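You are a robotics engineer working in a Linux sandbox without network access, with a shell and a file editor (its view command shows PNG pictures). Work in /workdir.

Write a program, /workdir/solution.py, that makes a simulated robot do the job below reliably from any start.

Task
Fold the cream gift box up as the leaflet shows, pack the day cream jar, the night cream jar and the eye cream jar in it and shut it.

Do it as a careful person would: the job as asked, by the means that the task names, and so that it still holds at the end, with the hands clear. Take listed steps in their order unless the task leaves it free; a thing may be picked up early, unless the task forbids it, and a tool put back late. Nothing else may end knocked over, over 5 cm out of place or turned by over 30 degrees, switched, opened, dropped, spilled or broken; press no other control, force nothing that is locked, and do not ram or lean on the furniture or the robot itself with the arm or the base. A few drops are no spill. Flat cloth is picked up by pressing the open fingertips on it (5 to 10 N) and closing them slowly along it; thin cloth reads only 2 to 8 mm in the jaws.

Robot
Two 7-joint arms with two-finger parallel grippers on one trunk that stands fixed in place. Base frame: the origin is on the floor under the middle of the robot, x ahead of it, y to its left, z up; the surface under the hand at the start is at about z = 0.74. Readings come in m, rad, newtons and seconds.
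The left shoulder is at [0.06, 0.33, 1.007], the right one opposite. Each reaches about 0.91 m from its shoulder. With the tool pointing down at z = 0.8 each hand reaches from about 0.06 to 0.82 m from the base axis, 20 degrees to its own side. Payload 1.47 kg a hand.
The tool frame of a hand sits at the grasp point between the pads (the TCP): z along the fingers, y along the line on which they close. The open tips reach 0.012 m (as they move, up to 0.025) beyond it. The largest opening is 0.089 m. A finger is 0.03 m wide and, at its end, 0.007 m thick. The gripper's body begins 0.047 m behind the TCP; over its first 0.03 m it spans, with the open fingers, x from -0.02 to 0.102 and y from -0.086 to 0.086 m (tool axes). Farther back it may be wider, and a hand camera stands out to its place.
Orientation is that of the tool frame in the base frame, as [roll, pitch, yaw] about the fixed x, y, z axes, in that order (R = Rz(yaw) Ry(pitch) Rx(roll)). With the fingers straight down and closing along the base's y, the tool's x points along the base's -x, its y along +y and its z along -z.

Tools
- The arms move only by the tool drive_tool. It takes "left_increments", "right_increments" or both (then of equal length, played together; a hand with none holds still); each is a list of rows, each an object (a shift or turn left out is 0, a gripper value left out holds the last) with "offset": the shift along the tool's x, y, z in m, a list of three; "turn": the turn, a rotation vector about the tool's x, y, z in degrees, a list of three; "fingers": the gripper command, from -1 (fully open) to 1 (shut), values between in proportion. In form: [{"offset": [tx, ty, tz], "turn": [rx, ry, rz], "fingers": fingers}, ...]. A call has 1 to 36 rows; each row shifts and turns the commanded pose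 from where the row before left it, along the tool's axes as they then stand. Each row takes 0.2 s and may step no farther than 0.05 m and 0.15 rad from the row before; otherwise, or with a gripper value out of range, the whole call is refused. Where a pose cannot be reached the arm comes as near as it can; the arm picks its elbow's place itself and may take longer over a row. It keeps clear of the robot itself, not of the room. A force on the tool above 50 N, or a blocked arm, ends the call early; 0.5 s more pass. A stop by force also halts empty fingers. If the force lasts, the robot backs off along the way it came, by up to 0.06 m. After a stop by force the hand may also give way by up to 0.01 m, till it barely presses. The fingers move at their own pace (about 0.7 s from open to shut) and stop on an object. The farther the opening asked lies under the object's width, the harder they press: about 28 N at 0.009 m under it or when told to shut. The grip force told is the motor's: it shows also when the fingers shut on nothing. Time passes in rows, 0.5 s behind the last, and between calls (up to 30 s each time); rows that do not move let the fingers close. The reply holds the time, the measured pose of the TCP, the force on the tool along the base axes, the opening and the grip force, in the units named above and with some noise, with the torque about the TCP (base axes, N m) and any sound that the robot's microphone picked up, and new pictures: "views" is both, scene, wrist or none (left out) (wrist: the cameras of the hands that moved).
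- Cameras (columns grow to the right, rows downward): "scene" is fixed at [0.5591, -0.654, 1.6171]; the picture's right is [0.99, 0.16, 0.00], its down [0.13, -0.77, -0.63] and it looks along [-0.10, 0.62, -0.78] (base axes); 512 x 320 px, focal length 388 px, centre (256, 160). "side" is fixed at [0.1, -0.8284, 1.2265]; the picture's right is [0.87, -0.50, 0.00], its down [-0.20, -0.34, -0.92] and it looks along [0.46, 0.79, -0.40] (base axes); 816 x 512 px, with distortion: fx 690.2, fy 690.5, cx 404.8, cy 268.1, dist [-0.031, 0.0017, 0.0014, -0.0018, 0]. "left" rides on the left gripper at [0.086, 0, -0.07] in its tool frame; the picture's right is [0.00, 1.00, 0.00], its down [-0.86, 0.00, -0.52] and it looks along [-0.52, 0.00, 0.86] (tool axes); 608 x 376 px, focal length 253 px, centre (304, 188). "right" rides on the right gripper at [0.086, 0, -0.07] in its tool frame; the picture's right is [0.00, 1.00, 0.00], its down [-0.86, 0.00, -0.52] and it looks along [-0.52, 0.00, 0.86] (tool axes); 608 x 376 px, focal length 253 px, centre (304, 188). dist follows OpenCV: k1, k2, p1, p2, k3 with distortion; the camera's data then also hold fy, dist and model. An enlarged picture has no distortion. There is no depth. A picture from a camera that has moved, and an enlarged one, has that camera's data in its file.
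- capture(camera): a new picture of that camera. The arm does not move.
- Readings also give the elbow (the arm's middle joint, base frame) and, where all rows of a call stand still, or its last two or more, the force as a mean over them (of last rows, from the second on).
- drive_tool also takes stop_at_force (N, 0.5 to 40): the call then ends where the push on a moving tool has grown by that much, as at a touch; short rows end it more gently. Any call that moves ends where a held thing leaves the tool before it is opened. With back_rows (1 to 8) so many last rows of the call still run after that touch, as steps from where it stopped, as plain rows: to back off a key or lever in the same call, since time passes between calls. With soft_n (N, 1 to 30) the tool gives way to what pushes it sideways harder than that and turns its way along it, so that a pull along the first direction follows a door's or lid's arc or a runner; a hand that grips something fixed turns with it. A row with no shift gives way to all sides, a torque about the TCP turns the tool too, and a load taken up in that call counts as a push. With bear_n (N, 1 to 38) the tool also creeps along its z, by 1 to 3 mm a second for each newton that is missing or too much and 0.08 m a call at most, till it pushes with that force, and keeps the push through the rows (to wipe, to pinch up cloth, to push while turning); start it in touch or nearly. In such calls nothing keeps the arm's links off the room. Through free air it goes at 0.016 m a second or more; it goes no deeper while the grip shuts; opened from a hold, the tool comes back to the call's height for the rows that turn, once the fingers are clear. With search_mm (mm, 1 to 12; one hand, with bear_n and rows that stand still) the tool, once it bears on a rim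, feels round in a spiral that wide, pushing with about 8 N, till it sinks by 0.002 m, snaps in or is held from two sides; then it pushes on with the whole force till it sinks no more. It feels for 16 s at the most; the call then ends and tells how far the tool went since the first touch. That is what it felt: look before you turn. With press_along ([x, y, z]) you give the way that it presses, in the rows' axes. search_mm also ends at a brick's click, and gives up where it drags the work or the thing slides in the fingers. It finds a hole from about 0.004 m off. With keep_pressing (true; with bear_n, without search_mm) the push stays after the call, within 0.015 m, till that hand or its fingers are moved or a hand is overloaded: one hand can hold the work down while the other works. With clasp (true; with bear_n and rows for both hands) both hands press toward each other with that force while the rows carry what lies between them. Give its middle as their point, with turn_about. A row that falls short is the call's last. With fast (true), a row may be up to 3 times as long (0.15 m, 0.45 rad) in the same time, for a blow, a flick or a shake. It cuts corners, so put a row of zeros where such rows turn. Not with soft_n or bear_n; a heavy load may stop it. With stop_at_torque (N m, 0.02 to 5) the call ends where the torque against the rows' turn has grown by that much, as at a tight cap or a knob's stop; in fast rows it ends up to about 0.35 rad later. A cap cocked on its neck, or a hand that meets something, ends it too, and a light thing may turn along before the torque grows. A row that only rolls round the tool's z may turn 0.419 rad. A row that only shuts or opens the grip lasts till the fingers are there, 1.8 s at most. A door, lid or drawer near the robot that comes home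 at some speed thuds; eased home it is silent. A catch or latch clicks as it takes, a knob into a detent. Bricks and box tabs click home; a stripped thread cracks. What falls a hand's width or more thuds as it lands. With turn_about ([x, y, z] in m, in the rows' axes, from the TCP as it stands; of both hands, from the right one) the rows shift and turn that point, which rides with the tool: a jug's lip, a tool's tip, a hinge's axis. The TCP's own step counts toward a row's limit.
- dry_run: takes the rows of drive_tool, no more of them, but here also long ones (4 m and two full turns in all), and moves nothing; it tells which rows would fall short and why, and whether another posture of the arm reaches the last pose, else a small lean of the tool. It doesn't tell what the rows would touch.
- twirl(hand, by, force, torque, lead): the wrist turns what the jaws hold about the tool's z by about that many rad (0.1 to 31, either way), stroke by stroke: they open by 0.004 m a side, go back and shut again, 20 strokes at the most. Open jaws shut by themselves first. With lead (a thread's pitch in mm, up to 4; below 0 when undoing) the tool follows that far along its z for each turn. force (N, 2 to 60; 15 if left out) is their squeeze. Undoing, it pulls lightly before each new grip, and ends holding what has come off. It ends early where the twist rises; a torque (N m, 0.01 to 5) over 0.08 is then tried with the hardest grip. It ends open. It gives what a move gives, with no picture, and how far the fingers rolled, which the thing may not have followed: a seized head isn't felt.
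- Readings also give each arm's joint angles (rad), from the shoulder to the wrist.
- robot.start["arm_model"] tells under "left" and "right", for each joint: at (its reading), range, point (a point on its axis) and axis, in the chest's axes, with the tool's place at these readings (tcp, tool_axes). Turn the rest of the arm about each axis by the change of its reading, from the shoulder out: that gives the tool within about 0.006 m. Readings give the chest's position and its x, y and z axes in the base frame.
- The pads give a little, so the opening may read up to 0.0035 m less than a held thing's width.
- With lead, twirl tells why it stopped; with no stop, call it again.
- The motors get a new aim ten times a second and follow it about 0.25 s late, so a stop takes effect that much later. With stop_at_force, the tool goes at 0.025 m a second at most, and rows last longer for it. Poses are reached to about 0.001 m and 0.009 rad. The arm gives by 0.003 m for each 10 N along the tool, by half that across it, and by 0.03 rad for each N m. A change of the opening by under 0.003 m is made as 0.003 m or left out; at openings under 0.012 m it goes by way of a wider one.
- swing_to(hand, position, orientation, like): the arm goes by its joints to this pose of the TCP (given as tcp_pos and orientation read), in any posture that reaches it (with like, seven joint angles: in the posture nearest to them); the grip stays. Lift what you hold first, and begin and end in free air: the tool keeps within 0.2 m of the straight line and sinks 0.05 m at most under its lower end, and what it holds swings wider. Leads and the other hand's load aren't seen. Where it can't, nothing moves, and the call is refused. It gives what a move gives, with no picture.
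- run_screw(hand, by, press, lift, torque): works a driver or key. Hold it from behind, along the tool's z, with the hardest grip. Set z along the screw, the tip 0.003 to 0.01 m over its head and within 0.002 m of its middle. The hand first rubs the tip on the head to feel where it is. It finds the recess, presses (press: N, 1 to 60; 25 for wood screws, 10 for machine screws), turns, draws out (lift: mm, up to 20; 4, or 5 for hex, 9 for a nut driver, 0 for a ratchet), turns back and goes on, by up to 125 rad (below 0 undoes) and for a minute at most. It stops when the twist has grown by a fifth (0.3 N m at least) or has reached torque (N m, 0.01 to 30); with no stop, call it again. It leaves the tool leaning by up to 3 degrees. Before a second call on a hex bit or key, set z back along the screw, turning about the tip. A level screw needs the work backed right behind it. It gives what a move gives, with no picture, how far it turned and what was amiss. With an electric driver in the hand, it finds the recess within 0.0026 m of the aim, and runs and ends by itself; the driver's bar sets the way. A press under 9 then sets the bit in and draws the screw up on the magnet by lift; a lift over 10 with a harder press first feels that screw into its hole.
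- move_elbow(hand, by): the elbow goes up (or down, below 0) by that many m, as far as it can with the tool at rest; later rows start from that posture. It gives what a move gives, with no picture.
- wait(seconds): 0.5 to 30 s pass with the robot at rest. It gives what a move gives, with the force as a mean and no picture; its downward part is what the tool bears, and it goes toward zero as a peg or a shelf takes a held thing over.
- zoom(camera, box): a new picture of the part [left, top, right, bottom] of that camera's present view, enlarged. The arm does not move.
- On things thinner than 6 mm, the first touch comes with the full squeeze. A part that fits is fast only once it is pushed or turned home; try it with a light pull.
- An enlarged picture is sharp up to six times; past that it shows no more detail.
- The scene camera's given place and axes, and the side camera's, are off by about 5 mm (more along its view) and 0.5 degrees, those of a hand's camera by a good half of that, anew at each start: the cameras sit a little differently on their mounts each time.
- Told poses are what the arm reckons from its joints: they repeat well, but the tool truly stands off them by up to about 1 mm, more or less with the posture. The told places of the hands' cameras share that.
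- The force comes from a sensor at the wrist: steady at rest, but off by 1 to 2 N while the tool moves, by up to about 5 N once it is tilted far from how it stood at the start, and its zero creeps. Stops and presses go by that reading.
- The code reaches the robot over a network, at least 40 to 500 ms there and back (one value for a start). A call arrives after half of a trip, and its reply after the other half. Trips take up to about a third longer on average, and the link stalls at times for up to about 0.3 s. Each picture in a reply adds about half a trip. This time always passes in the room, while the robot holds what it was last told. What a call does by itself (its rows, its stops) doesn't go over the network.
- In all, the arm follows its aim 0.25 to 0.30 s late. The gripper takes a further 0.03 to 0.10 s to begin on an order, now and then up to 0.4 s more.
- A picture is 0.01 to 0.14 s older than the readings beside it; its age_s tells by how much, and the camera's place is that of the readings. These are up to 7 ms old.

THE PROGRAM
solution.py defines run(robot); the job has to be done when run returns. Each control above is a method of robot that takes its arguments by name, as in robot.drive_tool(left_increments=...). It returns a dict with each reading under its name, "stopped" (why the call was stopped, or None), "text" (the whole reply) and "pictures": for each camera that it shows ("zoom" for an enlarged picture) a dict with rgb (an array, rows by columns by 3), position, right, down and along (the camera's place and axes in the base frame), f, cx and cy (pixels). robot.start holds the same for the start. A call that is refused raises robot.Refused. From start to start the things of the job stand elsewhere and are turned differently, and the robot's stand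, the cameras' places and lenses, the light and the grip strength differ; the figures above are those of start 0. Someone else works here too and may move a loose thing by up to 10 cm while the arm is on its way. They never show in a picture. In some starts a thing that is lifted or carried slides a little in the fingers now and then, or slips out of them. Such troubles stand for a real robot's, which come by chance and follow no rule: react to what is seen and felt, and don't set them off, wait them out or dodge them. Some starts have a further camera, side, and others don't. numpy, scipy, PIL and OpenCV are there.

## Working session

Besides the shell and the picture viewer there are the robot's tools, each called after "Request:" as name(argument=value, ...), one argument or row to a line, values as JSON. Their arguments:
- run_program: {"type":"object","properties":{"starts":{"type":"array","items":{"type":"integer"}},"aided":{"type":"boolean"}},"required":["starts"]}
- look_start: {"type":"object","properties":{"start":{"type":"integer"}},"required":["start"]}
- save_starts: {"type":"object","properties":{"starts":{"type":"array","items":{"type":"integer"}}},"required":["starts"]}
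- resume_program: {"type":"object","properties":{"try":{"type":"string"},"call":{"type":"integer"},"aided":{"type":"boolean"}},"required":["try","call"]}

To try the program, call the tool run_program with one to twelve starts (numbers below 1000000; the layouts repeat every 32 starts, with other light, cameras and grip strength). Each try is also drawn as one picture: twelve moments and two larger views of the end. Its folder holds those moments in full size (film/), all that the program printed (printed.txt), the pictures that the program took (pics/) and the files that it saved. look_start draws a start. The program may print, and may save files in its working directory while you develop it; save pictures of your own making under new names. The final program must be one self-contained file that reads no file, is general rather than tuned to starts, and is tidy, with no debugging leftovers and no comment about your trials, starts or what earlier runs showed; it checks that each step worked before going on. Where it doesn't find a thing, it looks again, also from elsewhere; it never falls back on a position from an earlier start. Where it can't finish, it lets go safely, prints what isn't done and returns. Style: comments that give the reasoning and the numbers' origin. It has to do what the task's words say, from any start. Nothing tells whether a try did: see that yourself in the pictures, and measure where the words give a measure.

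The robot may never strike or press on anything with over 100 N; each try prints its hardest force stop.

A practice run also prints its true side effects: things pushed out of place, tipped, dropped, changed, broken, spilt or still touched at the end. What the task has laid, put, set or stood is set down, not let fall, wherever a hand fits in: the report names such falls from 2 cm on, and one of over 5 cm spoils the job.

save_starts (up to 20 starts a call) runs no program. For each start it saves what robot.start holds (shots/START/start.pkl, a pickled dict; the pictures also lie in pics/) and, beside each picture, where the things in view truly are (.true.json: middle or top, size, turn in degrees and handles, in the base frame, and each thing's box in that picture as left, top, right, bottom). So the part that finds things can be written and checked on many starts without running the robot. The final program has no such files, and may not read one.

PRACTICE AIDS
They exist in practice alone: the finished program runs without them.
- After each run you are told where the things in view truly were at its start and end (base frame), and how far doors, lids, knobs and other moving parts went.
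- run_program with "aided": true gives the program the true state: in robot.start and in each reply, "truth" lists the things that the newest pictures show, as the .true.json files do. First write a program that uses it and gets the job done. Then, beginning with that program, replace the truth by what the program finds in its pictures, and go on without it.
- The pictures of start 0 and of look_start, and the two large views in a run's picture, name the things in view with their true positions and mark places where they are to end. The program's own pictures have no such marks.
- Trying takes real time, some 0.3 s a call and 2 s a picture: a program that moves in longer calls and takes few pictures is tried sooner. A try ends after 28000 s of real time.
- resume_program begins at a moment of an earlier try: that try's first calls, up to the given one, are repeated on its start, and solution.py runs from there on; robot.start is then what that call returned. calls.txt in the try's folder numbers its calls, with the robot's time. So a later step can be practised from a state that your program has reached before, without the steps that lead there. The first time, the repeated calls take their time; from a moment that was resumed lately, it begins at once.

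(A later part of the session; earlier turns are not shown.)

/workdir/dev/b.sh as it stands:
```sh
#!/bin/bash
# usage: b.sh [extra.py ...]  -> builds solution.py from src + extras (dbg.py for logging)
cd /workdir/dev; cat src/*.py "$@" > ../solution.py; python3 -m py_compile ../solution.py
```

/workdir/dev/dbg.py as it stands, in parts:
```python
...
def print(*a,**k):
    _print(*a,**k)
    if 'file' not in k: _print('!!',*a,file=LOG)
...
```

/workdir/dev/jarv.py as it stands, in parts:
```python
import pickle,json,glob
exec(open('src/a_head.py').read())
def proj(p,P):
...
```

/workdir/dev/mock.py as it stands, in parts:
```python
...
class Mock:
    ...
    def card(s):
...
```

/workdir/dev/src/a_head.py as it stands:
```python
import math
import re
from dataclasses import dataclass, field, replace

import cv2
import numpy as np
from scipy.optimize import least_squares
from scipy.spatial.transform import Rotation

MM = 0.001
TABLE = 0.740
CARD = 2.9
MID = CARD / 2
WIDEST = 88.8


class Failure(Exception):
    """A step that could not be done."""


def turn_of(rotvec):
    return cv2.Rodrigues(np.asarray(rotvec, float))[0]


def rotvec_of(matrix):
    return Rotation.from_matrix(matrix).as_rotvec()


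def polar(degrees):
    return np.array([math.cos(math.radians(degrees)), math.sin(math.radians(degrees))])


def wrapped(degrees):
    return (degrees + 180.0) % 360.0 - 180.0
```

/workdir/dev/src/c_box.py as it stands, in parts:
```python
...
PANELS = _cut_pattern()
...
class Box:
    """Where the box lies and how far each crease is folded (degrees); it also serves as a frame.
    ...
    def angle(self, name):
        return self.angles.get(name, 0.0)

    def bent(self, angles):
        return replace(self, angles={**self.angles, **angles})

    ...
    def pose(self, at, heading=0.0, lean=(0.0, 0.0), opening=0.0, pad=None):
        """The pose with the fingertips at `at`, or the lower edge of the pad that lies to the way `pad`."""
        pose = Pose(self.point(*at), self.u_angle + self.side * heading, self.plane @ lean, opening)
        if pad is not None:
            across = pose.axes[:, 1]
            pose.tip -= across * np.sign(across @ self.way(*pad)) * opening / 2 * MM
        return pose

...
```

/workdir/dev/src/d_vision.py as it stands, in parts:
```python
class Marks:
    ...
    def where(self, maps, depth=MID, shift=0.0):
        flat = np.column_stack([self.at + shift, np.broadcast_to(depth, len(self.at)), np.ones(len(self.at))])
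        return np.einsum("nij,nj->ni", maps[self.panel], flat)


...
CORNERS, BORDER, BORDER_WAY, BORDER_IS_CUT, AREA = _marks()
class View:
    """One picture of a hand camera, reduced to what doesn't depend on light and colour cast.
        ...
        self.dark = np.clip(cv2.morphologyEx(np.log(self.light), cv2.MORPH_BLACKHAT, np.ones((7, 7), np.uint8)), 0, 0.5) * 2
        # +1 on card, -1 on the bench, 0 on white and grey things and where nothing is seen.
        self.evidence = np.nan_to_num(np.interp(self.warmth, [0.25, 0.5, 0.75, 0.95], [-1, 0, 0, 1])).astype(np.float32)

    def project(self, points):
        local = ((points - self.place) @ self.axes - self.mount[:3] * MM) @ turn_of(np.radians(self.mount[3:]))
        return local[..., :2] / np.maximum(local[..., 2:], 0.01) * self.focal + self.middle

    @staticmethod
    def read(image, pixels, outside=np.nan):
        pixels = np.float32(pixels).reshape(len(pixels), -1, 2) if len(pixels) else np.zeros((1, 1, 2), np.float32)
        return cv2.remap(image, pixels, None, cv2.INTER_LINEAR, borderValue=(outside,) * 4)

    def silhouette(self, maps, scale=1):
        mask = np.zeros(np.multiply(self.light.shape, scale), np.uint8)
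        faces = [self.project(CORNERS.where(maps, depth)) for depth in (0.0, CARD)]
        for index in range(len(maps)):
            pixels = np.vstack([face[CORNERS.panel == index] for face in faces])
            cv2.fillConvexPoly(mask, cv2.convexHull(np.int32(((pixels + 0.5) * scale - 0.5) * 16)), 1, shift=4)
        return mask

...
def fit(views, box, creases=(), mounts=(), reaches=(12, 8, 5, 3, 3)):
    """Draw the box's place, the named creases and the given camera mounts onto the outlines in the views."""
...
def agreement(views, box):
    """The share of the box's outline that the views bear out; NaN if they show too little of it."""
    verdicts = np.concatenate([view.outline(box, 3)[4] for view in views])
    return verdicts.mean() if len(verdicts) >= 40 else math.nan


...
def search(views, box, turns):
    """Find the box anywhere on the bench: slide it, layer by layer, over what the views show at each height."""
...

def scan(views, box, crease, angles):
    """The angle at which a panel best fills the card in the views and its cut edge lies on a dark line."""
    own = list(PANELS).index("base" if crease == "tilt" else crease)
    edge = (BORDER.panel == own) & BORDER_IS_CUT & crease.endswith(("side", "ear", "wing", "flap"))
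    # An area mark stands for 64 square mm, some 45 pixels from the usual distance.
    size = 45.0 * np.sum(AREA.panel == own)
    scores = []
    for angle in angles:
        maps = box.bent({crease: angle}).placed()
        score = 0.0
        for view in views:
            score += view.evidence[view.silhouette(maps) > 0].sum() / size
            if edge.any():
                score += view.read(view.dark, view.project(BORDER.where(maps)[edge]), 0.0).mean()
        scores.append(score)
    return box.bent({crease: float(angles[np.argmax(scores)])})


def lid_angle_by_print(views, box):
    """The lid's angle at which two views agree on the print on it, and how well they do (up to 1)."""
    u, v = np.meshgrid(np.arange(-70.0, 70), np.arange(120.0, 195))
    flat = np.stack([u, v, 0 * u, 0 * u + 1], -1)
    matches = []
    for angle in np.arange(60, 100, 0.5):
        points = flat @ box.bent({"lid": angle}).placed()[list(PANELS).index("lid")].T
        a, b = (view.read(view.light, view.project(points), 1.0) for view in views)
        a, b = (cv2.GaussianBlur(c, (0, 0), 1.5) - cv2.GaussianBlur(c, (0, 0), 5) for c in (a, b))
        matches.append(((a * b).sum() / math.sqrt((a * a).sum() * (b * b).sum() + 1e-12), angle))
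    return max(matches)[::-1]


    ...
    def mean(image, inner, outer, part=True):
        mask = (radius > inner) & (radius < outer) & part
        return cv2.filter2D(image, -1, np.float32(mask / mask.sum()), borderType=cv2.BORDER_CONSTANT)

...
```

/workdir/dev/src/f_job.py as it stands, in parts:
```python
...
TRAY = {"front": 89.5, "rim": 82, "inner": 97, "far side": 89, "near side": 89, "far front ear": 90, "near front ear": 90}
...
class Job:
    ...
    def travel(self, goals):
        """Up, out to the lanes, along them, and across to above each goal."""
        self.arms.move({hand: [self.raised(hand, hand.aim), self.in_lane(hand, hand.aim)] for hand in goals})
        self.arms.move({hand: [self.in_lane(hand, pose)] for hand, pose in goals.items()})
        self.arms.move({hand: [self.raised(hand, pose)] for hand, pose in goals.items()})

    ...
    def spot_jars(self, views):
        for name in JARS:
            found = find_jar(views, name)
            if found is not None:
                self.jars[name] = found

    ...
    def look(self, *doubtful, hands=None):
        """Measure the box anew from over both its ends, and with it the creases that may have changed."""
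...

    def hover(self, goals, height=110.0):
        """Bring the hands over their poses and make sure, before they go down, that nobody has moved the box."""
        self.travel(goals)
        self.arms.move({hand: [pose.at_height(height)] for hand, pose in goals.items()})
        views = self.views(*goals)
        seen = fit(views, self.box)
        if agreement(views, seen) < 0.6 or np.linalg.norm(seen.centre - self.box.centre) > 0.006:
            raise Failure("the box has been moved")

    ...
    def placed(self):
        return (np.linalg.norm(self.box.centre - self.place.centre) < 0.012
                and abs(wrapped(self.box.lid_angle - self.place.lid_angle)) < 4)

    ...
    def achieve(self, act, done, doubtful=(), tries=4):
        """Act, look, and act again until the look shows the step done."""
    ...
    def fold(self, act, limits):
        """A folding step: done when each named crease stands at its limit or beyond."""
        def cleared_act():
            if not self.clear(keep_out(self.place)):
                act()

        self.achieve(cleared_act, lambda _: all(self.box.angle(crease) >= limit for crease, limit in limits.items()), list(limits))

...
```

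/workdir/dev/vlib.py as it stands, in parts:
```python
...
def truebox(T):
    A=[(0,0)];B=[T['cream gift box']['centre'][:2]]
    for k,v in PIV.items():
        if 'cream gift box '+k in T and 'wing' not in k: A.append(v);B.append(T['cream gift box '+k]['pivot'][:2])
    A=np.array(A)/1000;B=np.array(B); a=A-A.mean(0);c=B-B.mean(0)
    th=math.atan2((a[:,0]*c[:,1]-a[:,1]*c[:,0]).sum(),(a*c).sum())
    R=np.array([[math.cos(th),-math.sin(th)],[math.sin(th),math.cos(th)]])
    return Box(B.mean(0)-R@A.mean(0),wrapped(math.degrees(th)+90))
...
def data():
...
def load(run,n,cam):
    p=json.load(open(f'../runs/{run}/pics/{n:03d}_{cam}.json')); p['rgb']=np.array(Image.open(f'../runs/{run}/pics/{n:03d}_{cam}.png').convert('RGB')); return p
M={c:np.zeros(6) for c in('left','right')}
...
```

```bash
cd /workdir/dev; sed -n 331,640p src/f_job.py; cat dbg.py; cat vt9.py; cat vlib.py
```

```text
            return pad(r, z, np.interp(a, [80, 140], [0, 1]))

        self.arms.go(worker, pad(off + 0.39 * radius, 0.93 * radius), *map(arc, np.linspace(85, top, 12)), step=5)
        self.arms.wait(seconds)
        self.arms.go(worker, *map(arc, range(135, 60, -10)), pad(0.82 * radius, 0.93 * radius), pad(0.82 * radius, 110), step=15)

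    def fold_side(self, end):
        box, sign = self.box, END[end]
        rest = box.pose((-42 * sign, 8, CARD), 0 if sign < 0 else -180, (-8 * sign, 25))

        def pad(r, z, over=0.0):
            return box.pose((sign * (91.5 + r), 2, z), 90, ((5 + 13 * over) * sign, -10 * over), 60, (sign, 0))

        off = self.lift(self.front_hand, self.lid_hand, rest, pad, 43.2, 10)
        self.bend_over(self.front_hand, pad, off, 30, 151, 15)
        self.release(self.lid_hand)

    def fold_ears(self, which):
        arms, box = self.arms, self.box
        way = -1 if which == "front" else 1
        worker, holder = (self.front_hand, self.lid_hand)[::-way]
        rest = box.pose((0, -35 * way, CARD), 0, (0, -33 * way))

        def peg(sign, a):
            c, s = polar(a)
            along, normal = np.array([-sign * s, way * c]), np.array([sign * c, way * s])
            u, v = np.array([sign * 93, way * 53.2]) + 33 * along + (15 * abs(c) + 8 * abs(s) + MID) * normal
            return box.pose((u, v, 6), 0, (0, 12 * way))

        signs = [sign for end, sign in END.items() if box.angle(f"{end} {which} ear") < 72]
        self.hover({holder: rest, worker: peg(signs[0], -20)})
        self.hold(holder, rest, 15)
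        for sign in signs:
            start = peg(sign, -20)
            if sign != signs[0]:
                self.travel({worker: start})
            arms.go(worker, start.at_height(20), start)
            arms.go(worker, *[peg(sign, a) for a in range(-10, 171, 10)])
            arms.go(worker, *[peg(sign, a) for a in range(150, 60, -15)], peg(sign, 65).at_height(110))
        self.release(holder)

    def raise_front(self, rest):
        arms, box, worker = self.arms, self.box, self.front_hand

        def pad(r, z):
            return box.pose((0, -56.5 - r, z), 0, (0, -5), 60, (0, -1))

        def wedge(r, z):
            return box.pose((0, -56.5 - off - r, max(z, 5.5)), 0, (0, -38), 44, (0, -1))

        off = self.slack = self.lift(worker, self.lid_hand, rest, pad, 89.5, 11, 10)
        arms.go(worker, *[pad(*(np.interp(a, [10, 20, 40], [78.5, 77, 72]) * polar(a) + [off, 0])) for a in range(14, 42, 3)], step=8)
        arms.go(worker, pad(off + 80, 40), pad(off + 108, 35), wedge(108, 25), wedge(104, 0), step=12)
        arms.go(worker, *[wedge(*(85 * polar(a) - 13 * polar(52))) for a in range(10, 51, 5)],
                *[wedge(*(np.interp(a, [55, 75], [70, 60]) * polar(a))) for a in range(55, 101, 5)], step=8)
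        arms.go(worker, wedge(20, 58), wedge(70, 55), wedge(85, 100), step=20)
        self.box = box.bent({"front": 42, "rim": 18})

    def fold_front(self):
        rest = self.box.pose((0, 34, CARD), 0, (0, 35))
        self.raise_front(rest)
        self.release(self.lid_hand)

    def roll_front(self):
        arms, box, worker, holder = self.arms, self.box, self.front_hand, self.lid_hand
        foot = -56.5 - self.slack

        def roof(bend, r):
            crease = np.array([foot, 43.1 + MID]) + 6.9 * polar(90 - min(0.8 * bend, 92))
            normal = polar(180 - bend)
            return crease + r * polar(90 - bend) + MID * normal, normal

        def press(bend):
            v, z = shut_tip(*roof(bend, 30), -15)
            return box.pose((0, v - np.interp(bend, [60, 95], [0, 7]), z), 0, (0, -15))

        def span(bend):
            inner, _ = roof(bend, np.interp(bend, [60, 130], [29, 33]))
            lean = np.interp(bend, [60, 90, 130], [38, 28, 10])
            return box.pose((0, *inner), 0, (0, -lean), (inner[0] - foot + MID + 1.5) / polar(lean)[0], (0, 1))

        def astride(opening, z):
            return box.pose((0, foot - MID - 1 + max(opening, 11) / 2, z), opening=opening)

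        rest = box.pose((0, 34, CARD), 0, (0, 35))
        approach = [box.pose((0, foot + v, z), 0, (0, -15)) for v, z in ((-90, 50), (-50, 55), (-22, 68))]
        self.hover({holder: rest, worker: approach[0]})
        self.hold(holder, rest, 25, box.way(0, -4)[:2])
        arms.go(worker, approach[0])
        arms.go(worker, *approach[1:], press(10), step=7)
        arms.go(worker, *map(press, range(15, 126, 5)))
        arms.wait(8)
        arms.go(worker, *map(press, range(120, 29, -15)), press(30).shifted(box.way(0, -50, 15)))
        arms.go(worker, span(60).shifted(box.way(0, -75, 25)), span(60).shifted(box.way(0, -70)))
        arms.go(worker, span(60), step=7)
        arms.go(worker, *map(span, range(65, 131, 5)))
        arms.go(worker, astride(35, 14), astride(35, 6), step=3)
        for opening in (26, 18, 0):
            arms.go(worker, *[astride(opening, 6)] * 4)
        self.box = box.bent(TRAY)
        arms.go(worker, astride(18, 6))
        arms.go(worker, astride(18, 20), astride(40, 20), astride(40, 110))
        self.release(holder)

    def on_wall(self, tilt, opening, above=0.0):
        """The hand astride the double front wall, 15 mm up from the base, with the tray reared by `tilt`."""
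        v, z = np.array([56.5, MID]) + 109.55 * polar(180 - tilt) + (15 + above) * polar(90 - tilt)
        return self.box.pose((0, v, z), 0, (0, tilt), opening)

    def pinch_wall(self, hand):
        arms, tilt = self.arms, self.box.angle("tilt")
        self.alone(hand, self.on_wall(tilt, 40, 90))
        self.hover({hand: self.on_wall(tilt, 40, 90)}, (self.on_wall(tilt, 40, 90).tip[2] - TABLE) / MM)
        arms.go(hand, self.on_wall(tilt, 40, 45))
        arms.go(hand, self.on_wall(tilt, 40), step=10)
        arms.go(hand, self.on_wall(tilt, 0))
        # Two walls with the ears between them are 10 mm thick.
        if not 7 < arms.opening(hand) < 13:
            raise Failure("the front wall isn't in the fingers")

    def leave_wall(self, hand, tilt):
        self.arms.go(hand, self.on_wall(tilt, 40))
        self.arms.go(hand, self.on_wall(tilt, 40, 50), step=10)
        self.box = self.box.bent({"tilt": tilt})

    def seat_tabs(self):
        arms, hand = self.arms, self.lid_hand
        self.pinch_wall(hand)
        self.leave_wall(hand, 0)
        if arms.clicks < 2:
            for u in (50, -50):
                rim = self.box.pose((u, -53, 46))
                arms.go(hand, rim.shifted([0, 0, 20]), rim.shifted([0, 0, 3]))
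                arms.go(hand, *[hand.aim] * 8, bear_n=18)
                self.release(hand)

    def fold_back(self):
        arms, hand, start = self.arms, self.lid_hand, self.box.angle("tilt")
        self.pinch_wall(hand)
        arms.go(hand, *[self.on_wall(tilt, 0) for tilt in np.linspace(start, 92, 24)], carrying=True)
        arms.wait(15)
        arms.go(hand, *[self.on_wall(tilt, 0) for tilt in range(88, 51, -4)], carrying=True)
        self.leave_wall(hand, 52)

    def fold_wing(self, end):
        box, sign = self.box, END[end]
        rest = box.pose((-40 * sign, 160, CARD), 0 if sign < 0 else 180, (-4 * sign, -17))

        def pad(r, z, over=0.0):
            return box.pose((sign * (87 + r), 162, z), -90, ((7 + 11 * over) * sign, 8 * over), 38, (sign, 0))

        top = 152 if box.angle(f"{end} wing") < 70 else 164
        off = self.lift(self.lid_hand, self.front_hand, rest, pad, 34, 10)
        self.bend_over(self.lid_hand, pad, off, 24, top, 10)
        self.release(self.front_hand)

    def fold_flap(self):
        arms, box, worker, holder = self.arms, self.box, self.lid_hand, self.front_hand

        def pad(r, z):
            return box.pose((0, 202.7 + r, z), 0, (0, np.interp(z, [2, 18], [7, 25])), 36, (0, 1))

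        def arc(a):
            return pad(*(25 * polar(a) + MID * polar(a - 90) + [off, MID]))

        def press(a):
            lean, normal = np.interp(a, [60, 110], [40, 25]), polar(a - 90)
            return box.pose((0, *shut_tip([202.7 + off, MID] + 22 * polar(a) + MID * normal, normal, lean)), 0, (0, lean))

        off = self.lift(worker, holder, box.pose((0, 112, CARD), 0, (0, -15)), pad, 34.3, 11)
        arms.go(worker, pad(off + 9, 22), *map(arc, range(85, 110, 6)), step=5)
        arms.go(worker, arc(85), pad(35, 22), pad(45, 59), step=15)
        arms.go(worker, press(60).shifted(box.way(0, 25, 35)), press(60).shifted(box.way(0, 20)))
        arms.go(worker, *map(press, np.linspace(60, 148, 12)), step=5)
        arms.go(worker, *map(press, range(135, 70, -15)), press(75).shifted(box.way(0, 20, 90)), step=20)
        self.release(holder)

    def lower_tray(self):
        hand, start = self.lid_hand, self.box.angle("tilt")
        self.pinch_wall(hand)
        self.arms.go(hand, *[self.on_wall(tilt, 0) for tilt in np.linspace(start, 0, 13)], carrying=True)
        self.box = self.box.bent({"back": start})
        self.leave_wall(hand, 0)

    def on_lid(self, back, lid):
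        """Shut fingers against the outside of the lid, 80 mm from its crease."""
        a = back + lid
        lean, normal = np.interp(a, [45, 80], [55, 30]), polar(a - 90)
        point = np.array([56.5, MID]) + 43.1 * polar(back) + 80 * polar(a) + MID * normal
        return self.box.pose((0, *shut_tip(point, normal, lean)), 0, (0, lean))

    def tuck_lid_in(self):
        arms, box, worker, holder = self.arms, self.box, self.lid_hand, self.front_hand
        back, lid = box.angle("back"), box.angle("lid")

        def push(*angles):
            arms.go(worker, *[self.on_lid(90, max(a, lid)) for a in angles])

        def tuck(v):
            return box.pose((0, *([v, 58] - 6.3 * polar(40))), 0, (0, -40))

        rest = box.pose((0, *([-55, 46] + 6.3 * polar(35))), 0, (0, -35))
        start = self.on_lid(back - 8, lid)
        behind = start.shifted(box.way(0, 50))
        self.hover({holder: rest, worker: behind}, TRANSIT)
        arms.move({holder: [rest.at_height(90)], worker: [behind]})
        self.hold(holder, rest, 12)
        arms.go(worker, start, *[self.on_lid(a, max(lid, np.interp(a, [back, back + 15], [0, 12]))) for a in np.arange(back - 4, 90, 4)], step=10)
        push(*range(16, 53, 4))
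        arms.go(holder, holder.aim.shifted(box.way(0, -8, 10)), step=4)
        arms.trust_readings(holder)
        arms.go(holder, holder.aim.shifted(box.way(0, -80, 30)))
        push(56, 60, 64, 67)
        arms.go(holder, tuck(-90), tuck(-62))
        arms.go(holder, tuck(-44), step=4)
        push(70, 73, 76)
        arms.go(holder, tuck(-60), tuck(-120).at_height(80), step=15)

    def shut_lid(self):
        arms, worker = self.arms, self.lid_hand
        if self.box.angle("back") + self.box.angle("lid") < 165:
            self.tuck_lid_in()
        else:
            self.alone(worker, self.on_lid(90, 70))
            arms.go(worker, self.on_lid(90, 70))
        arms.go(worker, *[self.on_lid(90, a) for a in (80, 84, 87, 90, 92, 92, 92)], step=4)
        arms.go(worker, self.on_lid(90, 82), step=3)
        self.box = self.box.bent({"back": 90, "lid": 90})

    # ---- the whole

    def achieve(self, act, done, doubtful=(), tries=4):
        """Act, look, and act again until the look shows the step done."""
        for _ in range(tries):
            try:
                act()
            except Failure as why:
                print(f"Starting this step anew: {why}")
                self.withdraw()
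            views = self.look(*doubtful)
            if done(views):
                return
        raise Failure("it wouldn't come right")

    def fold(self, act, limits):
        """A folding step: done when each named crease stands at its limit or beyond."""
        def cleared_act():
            if not self.clear(keep_out(self.place)):
                act()

        self.achieve(cleared_act, lambda _: all(self.box.angle(crease) >= limit for crease, limit in limits.items()), list(limits))

    def is_shut(self, views):
        angle, match = lid_angle_by_print(views, self.box)
        if match > 0.6:
            self.box = self.box.bent({"lid": angle})
        return match > 0.6 and self.box.angle("back") > 84 and self.box.angle("back") + angle > 177

    def steps(self):
        """The job in the leaflet's order, as (what, how)."""
        fold, achieve = self.fold, self.achieve
        yield "find the blank and the jars", self.survey
        yield "lay the blank square", lambda: achieve(self.place_blank, lambda _: self.placed(), tries=7)
        for end in END:
            yield f"fold up the {end} side", lambda end=end: fold(lambda: self.fold_side(end), {f"{end} side": 70})
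        for which in ("front", "back"):
            yield f"fold in the {which} ears", lambda which=which: fold(lambda: self.fold_ears(which), {f"{end} {which} ear": 72 for end in END})
        yield "fold up the front wall", lambda: fold(self.fold_front, {"front": 25})
        yield "roll the front wall over the ears", lambda: fold(self.roll_front, {"front": 84})
        yield "seat its tabs", lambda: self.arms.clicks >= 2 or achieve(self.seat_tabs, lambda _: self.arms.clicks >= 2)
        yield "fold up the back wall", lambda: fold(self.fold_back, {"tilt": 35})
        for end in END:
            yield f"fold the {end} lid wing", lambda end=end: fold(lambda: self.fold_wing(end), {f"{end} wing": 84})
        yield "fold the lid flap", lambda: fold(self.fold_flap, {"flap": 55})
        yield "set the tray down", lambda: achieve(self.lower_tray, lambda _: self.box.angle("tilt") < 5, ["tilt", "back"])
        for name in JARS:
            yield f"pack the {name} cream jar", lambda name=name: achieve(lambda: self.pack(name), lambda _: self.in_slot(name), tries=6)
        yield "shut the lid", lambda: achieve(self.shut_lid, self.is_shut, ["back", "lid"])


def run(robot):
    job = Job(robot)
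    steps = list(job.steps())
    for index, (_, step) in enumerate(steps):
        try:
            step()
        except Failure as why:
            job.withdraw()
            print(f"Stopped, because {why}. Not done: " + "; ".join(what for what, _ in steps[index:]) + ".")
            return
    print("The box is folded, packed and shut.")

# ---------------- dev only
import pickle, time
np.set_printoptions(precision=1, suppress=True, linewidth=200)
LOG=open('log.txt','w',buffering=1)
def log(*a): print(*a,file=LOG)
_print=print
def print(*a,**k):
    _print(*a,**k)
    if 'file' not in k: _print('!!',*a,file=LOG)
PIV={'back wall':(0,56.6),'front wall':(0,-56.6),'left side':(-91.5,0),'right side':(91.5,0)}
class Spy:
    def __init__(s, robot):
        s.r=robot; s.start=robot.start; s.Refused=robot.Refused; s.truth={}; s.fresh={}; s.n=0; s.note(robot.start)
    def note(s, rep):
        s.t=rep.get('time_s',0)
        T={t['name'].replace('cream gift box ',''):t for t in rep.get('truth',[]) or []}
        for k,t in T.items():
            if k.endswith('jar') or k=='cream gift box':
                o=s.truth.get(k)
                if o and np.linalg.norm(np.subtract(o['centre'],t['centre']))>.02: log(f'  [{s.n}] moved',k,o['centre'],t['centre'],t['yaw'],t['tilt'])
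        s.truth.update(T); s.fresh.update({k:(s.n,t) for k,t in T.items()})
        if rep.get('stopped'): log(f'  [{s.n}] STOP',rep['stopped'])
        for l in rep.get('text','').split('\n'):
            if any(k in l.lower() for k in('sound','click','short','heard','thud','note','could not','reach')): log(f'  [{s.n}] TEXT',l[:200])
        return rep
    def __getattr__(s,k):
        def f(**kw):
            s.n+=1
            rep=s.note(getattr(s.r,k)(**kw))
            if k=='drive_tool':
                for h in('left','right'):
                    F=np.array(rep[h+'_force'])
                    if np.linalg.norm(F)>32: log(f'  [{s.n}] force',h,F)
                    j=np.array(rep[h+'_joint angles'])
                    if abs(j[6])>2.95 or abs(j[0])>2.9: log(f'  [{s.n}] joints',h,j)
            return rep
        return f
    def now(s): return {k:t for k,(n,t) in s.fresh.items() if n>=s.n-1}
    def true_box(s):
        T=s.now(); t=s.truth['cream gift box']; A=[(0,0)];B=[t['centre'][:2]]; piv=PIV
        if t['tilt']>8: A=[];B=[];piv={'back wall':(0,56.5),'lid':(0,99.6),'lid flap':(0,202.7),'left lid wing':(-87,151.5),'right lid wing':(87,151.5)}
        for k,v in piv.items():
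            if k in T: A.append(v);B.append(T[k]['pivot'][:2])
        A=np.array(A)/1000;B=np.array(B); a=A-A.mean(0);c=B-B.mean(0)
        th=math.atan2((a[:,0]*c[:,1]-a[:,1]*c[:,0]).sum(),(a*c).sum()) if len(A)>2 else math.radians(t['yaw'])
        R=np.array([[math.cos(th),-math.sin(th)],[math.sin(th),math.cos(th)]])
        return B.mean(0)-R@A.mean(0),wrapped(math.degrees(th)+90)
def report(job,tag,views=None):
    r=job.arms.robot; b=job.box; out=f'[{r.n}] t={r.t:.0f} {tag} at {b.centre*1000} {b.lid_angle:.1f}'
    if views: out+=f' agree {agreement(views,b):.2f}'
    if r.truth:
        c,a=r.true_box(); out+=f' err {b.plane.T@(b.centre-c)*1000} {wrapped(b.lid_angle-a):.1f}'
        far,near=('right','left')[::b.side]; T=r.now()
        for k in list(PANELS)[1:]+['tilt']:
            n={'front':'front wall','rim':'wall top','inner':'inner wall','back':'back wall','flap':'lid flap'}.get(k,k.replace('far',far).replace('near',near).replace('wing','lid wing'))
            v=r.truth['cream gift box']['tilt'] if k=='tilt' else T[n]['now']-(r.truth['cream gift box']['tilt'] if k=='back' else 0) if n in T else None
            if v is None: continue
            old=r.__dict__.setdefault('old',{})
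            if abs(v-old.get(k,(0,0))[0])>1.9 or abs(b.angle(k)-old.get(k,(0,0))[1])>2.9:
                old[k]=(v,b.angle(k)); out+=f" {''.join(w[0] for w in k.split()) if ' ' in k else k}={v:.0f}({b.angle(k):.0f})"
    log(out)
    pickle.dump((job.box,job.place,job.bench,job.jars,job.slack,job.arms.clicks,[h.mount for h in job.arms.hands],[h.aim.opening for h in job.arms.hands]),open(f'state{r.n}.pkl','wb'))
def _wrap(name,after):
    old=getattr(Job,name)
    def new(self,*a,**k):
        res=old(self,*a,**k); after(self,res,*a); return res
    setattr(Job,name,new)
_wrap('look',lambda j,v,*a:report(j,'look',v))
_wrap('survey',lambda j,v:(report(j,'survey'),log('  edge',j.bench.edge,'place',j.place.centre*1000,'side',j.box.side,{n:((p-j.arms.robot.truth[n+' cream jar']['centre'][:2])*1000 if j.arms.robot.truth else p*1000) for n,p in j.jars.items()})))
_wrap('lift',lambda j,off,*a:log(f'  [{j.arms.robot.n}] off {off:.1f}'))
_wrap('pick',lambda j,r,n:log(f'  [{j.arms.robot.n}] picked {n} w={j.arms.opening(r[0]):.1f} head {r[1].heading}',(r[1].tip[:2]-j.arms.robot.truth[n+' cream jar']['centre'][:2])*1000 if j.arms.robot.truth else ''))
_wrap('is_shut',lambda j,r,v:log('  shut?',r,lid_angle_by_print(v,j.box)))
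_run=run
def run(robot): _run(Spy(robot))
exec(open('vlib.py').read().replace("[a-d]*","*"))
for run,n,ang,dbt in [('016',43,{},['far side']),('016',109,sides,list(ears)),('024',176,{**ears,**TRAY},['front']),('024',193,{**tray,'tilt':52},['tilt']),('025',240,{**tray,'tilt':48,'far wing':99},['near wing']),('026',273,{**tray,**wings,'back':44,'flap':72},['tilt','back']),('026',273,{**tray,**wings,'tilt':44,'flap':72},['tilt','back']),('026',333,{**tray,**wings,'back':90,'lid':90,'flap':72},['back','lid']),('025',329,{**tray,**wings,'back':90,'lid':90,'flap':72},['back','lid']),('019',116,{**ears,**sides,'front':42,'rim':18},['front']),('019',152,{**ears,**TRAY},['front']),('021',164,{**ears,**TRAY},['front']),('020',158,{**ears,**TRAY},['front'])]:
    V=[View(load(run+'_start29',n,c),M[c]) for c in M]; t0=time.time()
    b=Job.measure(V,Box(np.array([0.566,-0.037]),90,1,ang),dbt)
    print(run,n,b.centre*1000,{k:round(b.angle(k),1) for k in dbt},f'{agreement(V,b):.2f} {time.time()-t0:.1f}s',lid_angle_by_print(V,b) if 'lid' in dbt else '')
import pickle,json,glob,time
for f in sorted(glob.glob('src/[a-d]*.py')): exec(open(f).read())
np.set_printoptions(precision=2,suppress=True,linewidth=200)
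PIV={'back wall':(0,56.6),'front wall':(0,-56.6),'left side':(-91.5,0),'right side':(91.5,0),'lid':(0,99.6),'lid flap':(0,202.7),'left lid wing':(-87,151),'right lid wing':(87,151),'wall top':(0,-99.6),'inner wall':(0,-106.5)}
def truebox(T):
    A=[(0,0)];B=[T['cream gift box']['centre'][:2]]
    for k,v in PIV.items():
        if 'cream gift box '+k in T and 'wing' not in k: A.append(v);B.append(T['cream gift box '+k]['pivot'][:2])
    A=np.array(A)/1000;B=np.array(B); a=A-A.mean(0);c=B-B.mean(0)
    th=math.atan2((a[:,0]*c[:,1]-a[:,1]*c[:,0]).sum(),(a*c).sum())
    R=np.array([[math.cos(th),-math.sin(th)],[math.sin(th),math.cos(th)]])
    return Box(B.mean(0)-R@A.mean(0),wrapped(math.degrees(th)+90))
def err(b,t): return np.r_[(b.centre-t.centre)/MM,wrapped(b.lid_angle-t.lid_angle)]
def data():
  for s in (38,40,46,47,59,60):
    S=pickle.load(open(f'../runs/028_start{s}/survey.pkl','rb')); T={}
    for r in S: T.update({t['name']:t for t in r['truth']})
    yield s,S,T
  for i in range(32):
    s=pickle.load(open(f'../shots/{i}/start.pkl','rb')); T={}
    for f in glob.glob(f'../shots/{i}/pics/*.true.json'): T.update({t['name']:t for t in json.load(open(f))['things']})
    yield i,[s],T
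from PIL import Image
def load(run,n,cam):
    p=json.load(open(f'../runs/{run}/pics/{n:03d}_{cam}.json')); p['rgb']=np.array(Image.open(f'../runs/{run}/pics/{n:03d}_{cam}.png').convert('RGB')); return p
M={c:np.zeros(6) for c in('left','right')}
V=[View(load('016_start29',n,c),M[c]) for n in (0,5) for c in M]
b=search(V,Box(np.zeros(2),0.0),np.arange(0,360,4)); b=fit(V,b); b=fit(V,b,mounts=list(M.values()),reaches=(6,4,3,3)); print(b,M)
sides={'far side':80,'near side':80}; ears={f'{e} {w} ear':87 for e in END for w in('front','back')}
tray={**ears,'far side':89,'near side':89,'front':89.5,'rim':82,'inner':97}; wings={'far wing':90,'near wing':90}
ST=[('016',19,{},[]),('016',43,{'far side':80},['far side']),('016',66,sides,list(sides)),('016',109,{**sides,**ears},list(sides)),
('024',176,tray,['front']),('024',193,{**tray,'tilt':45},['tilt']),('025',240,{**tray,**wings,'tilt':45},['tilt',*wings]),('026',241,{**tray,**wings,'tilt':45},['tilt',*wings]),
('026',263,{**tray,**wings,'tilt':45,'flap':72},['tilt',*wings,'flap']),('025',264,{**tray,**wings,'tilt':45,'flap':72},['tilt',*wings,'flap']),('026',300,{**tray,**wings,'back':45,'flap':72},['back','lid',*wings,'flap']),
('026',333,{**tray,**wings,'back':90,'lid':90,'flap':85},['back','lid']),('025',329,{**tray,**wings,'back':90,'lid':90,'flap':85},['back','lid'])]
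def draw(v,b):
    im=v.rgb.astype(np.uint8).copy(); im=cv2.resize(im,None,fx=2,fy=2); P=v.project(CORNERS.where(b.placed()))
    for i in range(len(PANELS)): cv2.polylines(im,[np.int32((P[CORNERS.panel==i]*2+.5)*16)],True,(255,0,0),1,cv2.LINE_AA,4)
    for q in v.outline(b,3)[3]: cv2.circle(im,tuple(np.int32(q*2+1)),1,(0,255,0))
    return im
```

```bash
cd /workdir/dev; python3 - <<'EOF'
import re
p='src/d_vision.py'; s=open(p).read()
a=s.index('def scan('); b=s.index('def lid_angle_by_print')
s=s[:a]+'''def scan(views, box, creases, step):
    """The angles at which a panel, or a chain of panels, best fills the card in the views.

    The cut edge of a lone panel should also lie on a dark line: it may stand before other card.
    """
    own = list(PANELS).index("base" if creases[0] == "tilt" else creases[0])
    loose = creases[0].endswith(("side", "ear", "wing", "flap"))
    edge = (BORDER.panel == own) & BORDER_IS_CUT & loose
    # An area mark stands for 64 square mm, some 45 pixels from the usual distance.
    size = 45.0 * np.sum(AREA.panel == own)

    def score(trial):
        maps, total = trial.placed(), 0.0
        for view in views:
            total += view.evidence[view.silhouette(maps) > 0].sum() / size
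            if loose:
                total += view.read(view.dark, view.project(BORDER.where(maps)[edge]), 0.0).mean()
        return total

    # Only a loose panel can stand much beyond square; the walls and the lid meet other card there.
    angles = np.arange(0.0, 121 if loose else 97, step)
    return max((box.bent(dict(zip(creases, trial))) for trial in itertools.product(angles, repeat=len(creases))), key=score)


def measure(views, box, doubtful):
    """Scan the doubtful creases and fit the rest, coarsely and then finely."""
    for step in (6, 2):
        for crease in doubtful:
            box = scan(views, box, [crease], step)
        # Big panels that rest on nothing sink back slowly, so their angles are fitted along with the place.
        box = fit(views, box, [crease for crease in ("far side", "near side", "front", "tilt", "back") if 12 < box.angle(crease) < 87])
    return box


def recognise(views, box, doubtful=(), chain=()):
    """The box as the views show it. If it isn't as expected, it has been moved, or the `chain` of panels has sprung open."""
    def merit(trial):
        return np.nan_to_num(agreement(views, trial))

    best = measure(views, box, doubtful)
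    if chain and merit(best) < 0.93:
        best = max(best, measure(views, scan(views, box, chain, 12), chain), key=merit)
    if merit(best) < 0.85:
        best = max(best, measure(views, search(views, box, range(0, 360, 4)), doubtful), key=merit)
    return best


'''+s[b:]
open(p,'w').write(s)
p='src/a_head.py'; s=open(p).read(); s=s.replace('import math\n','import itertools\nimport math\n',1); open(p,'w').write(s)
p='src/f_job.py'; s=open(p).read()
a=s.index('    @staticmethod\n    def measure'); b=s.index('    def hover')
s=s[:a]+'''    def look(self, doubtful=(), chain=()):
        """Measure the box anew from over both its ends, and with it the creases that may have changed."""
        for u, height in ((30, 215), (-10, 260)):
            self.travel({hand: self.place.pose((u, 170 if hand is self.lid_hand else -130, height), opening=WIDEST)
                         for hand in self.arms.hands})
            views = self.views()
            box = recognise(views, self.box, doubtful, chain)
            if agreement(views, box) > 0.75:
                self.box = box
                self.spot_jars(views)
                return views
        raise Failure("the box isn't to be seen in the shape it should have")

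'''+s[b:]
s=s.replace('def achieve(self, act, done, doubtful=(), tries=4):','def achieve(self, act, done, doubtful=(), chain=(), tries=4):').replace('views = self.look(*doubtful)','views = self.look(doubtful, chain)')
s=s.replace('def fold(self, act, limits):','def fold(self, act, limits, chain=()):').replace('for crease, limit in limits.items()), list(limits))','for crease, limit in limits.items()), list(limits), chain)')
s=s.replace('fold(self.roll_front, {"front": 84})','fold(self.roll_front, {"front": 84}, ["front", "rim", "inner"])')
s=s.replace('achieve(self.shut_lid, self.is_shut, ["back", "lid"])','achieve(self.shut_lid, self.is_shut, chain=["back", "lid"])')
open(p,'w').write(s)
EOF
cat > vt9.py <<'EOF'
exec(open('vlib.py').read().replace("[a-d]*","*"))
FR=['front','rim','inner']
for run,n,ang,dbt,ch in [('016',43,{},['far side'],[]),('024',176,{**ears,**TRAY},['front'],FR),('024',193,{**tray,'tilt':52},['tilt'],[]),('025',240,{**tray,'tilt':48,'far wing':99},['near wing'],[]),('026',273,{**tray,**wings,'back':44,'flap':72},['tilt','back'],[]),('026',333,{**tray,**wings,'back':90,'lid':90,'flap':72},[],['back','lid']),('025',329,{**tray,**wings,'back':90,'lid':90,'flap':72},[],['back','lid']),('019',116,{**ears,**sides,'front':42,'rim':18},['front'],[]),('019',152,{**ears,**TRAY},['front'],FR),('021',164,{**ears,**TRAY},['front'],FR),('020',158,{**ears,**TRAY},['front'],FR)]:
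    V=[View(load(run+'_start29',n,c),M[c]) for c in M]; t0=time.time()
    b=recognise(V,Box(np.array([0.566,-0.037]),90,1,ang),dbt,ch)
    print(run,n,b.centre*1000,{k:round(b.angle(k),1) for k in dbt+ch},f'{agreement(V,b):.2f} {time.time()-t0:.1f}s',lid_angle_by_print(V,b) if 'lid' in ch else '')
EOF
python3 vt9.py
```

```text
Box(centre=array([ 0.6 , -0.03]), lid_angle=np.float64(101.72531260148878), side=1, angles={}) {'left': array([-2.53,  1.09,  3.59, -0.04,  0.16,  0.02]), 'right': array([-1.01, -1.04, -3.95, -0.03,  0.04, -0.05])}
016 43 [569.91 -38.9 ] {'far side': np.float64(81.2)} 1.00 0.5s 
024 176 [567.22 -39.91] {'front': np.float64(90.0), 'rim': 82, 'inner': 97} 1.00 0.4s 
024 193 [567.67 -37.3 ] {'tilt': np.float64(47.4)} 1.00 0.5s 
025 240 [562.47 -39.39] {'near wing': np.float64(100.0)} 0.99 0.5s 
026 273 [561.66 -40.2 ] {'tilt': np.float64(0.0), 'back': np.float64(43.9)} 1.00 0.6s 
026 333 [563.16 -44.28] {'back': 90, 'lid': 90} 1.00 0.3s (np.float64(94.0), np.float32(0.92775476))
025 329 [559.47 -44.71] {'back': np.float64(41.2), 'lid': np.float64(66.0)} 0.91 1.1s (np.float64(99.0), np.float32(0.19390197))
019 116 [573.47 -39.01] {'front': np.float64(0.0)} 0.96 0.5s 
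019 152 [567.93 -39.18] {'front': np.float64(48.2), 'rim': np.float64(72.0), 'inner': np.float64(12.0)} 0.96 2.7s 
021 164 [567.7  -38.13] {'front': np.float64(50.1), 'rim': np.float64(36.0), 'inner': np.float64(2.0)} 0.87 1.8s 
020 158 [568.07 -38.14] {'front': np.float64(48.7), 'rim': np.float64(32.0), 'inner': np.float64(60.0)} 0.97 1.8s 
```

```bash
cd /workdir/dev; ./b.sh dbg.py; cat > lay.py <<'EOF'
exec(open('vlib.py').read().split('def load')[0].replace('from PIL import Image',''))
for s,S,T in data():
    if len(S)>1: continue
    b=truebox(T); print(s,b.centre.round(2),round(b.lid_angle), end=' | ')
EOF
python3 lay.py
```

```text
0 [0.59 0.02] -151 | 1 [ 0.59 -0.01] 110 | 2 [0.52 0.05] -30 | 3 [ 0.64 -0.04] 176 | 4 [0.5  0.13] -129 | 5 [ 0.58 -0.11] 30 | 6 [0.48 0.13] -30 | 7 [ 0.56 -0.12] 8 | 8 [0.61 0.06] 78 | 9 [0.46 0.02] -37 | 10 [0.47 0.01] -174 | 11 [ 0.57 -0.01] 15 | 12 [0.64 0.05] -78 | 13 [0.52 0.02] -5 | 14 [0.56 0.12] 169 | 15 [ 0.47 -0.  ] 33 | 16 [0.56 0.12] -39 | 17 [0.62 0.01] 148 | 18 [ 0.58 -0.09] -153 | 19 [ 0.52 -0.09] 64 | 20 [ 0.64 -0.05] 154 | 21 [0.52 0.03] -23 | 22 [ 0.56 -0.01] 13 | 23 [ 0.63 -0.03] -180 | 24 [0.59 0.09] -131 | 25 [ 0.49 -0.05] 173 | 26 [0.55 0.03] 0 | 27 [0.62 0.11] -49 | 28 [0.65 0.09] 167 | 29 [ 0.6  -0.03] 102 | 30 [0.47 0.09] 32 | 31 [0.45 0.06] 156 | 
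```

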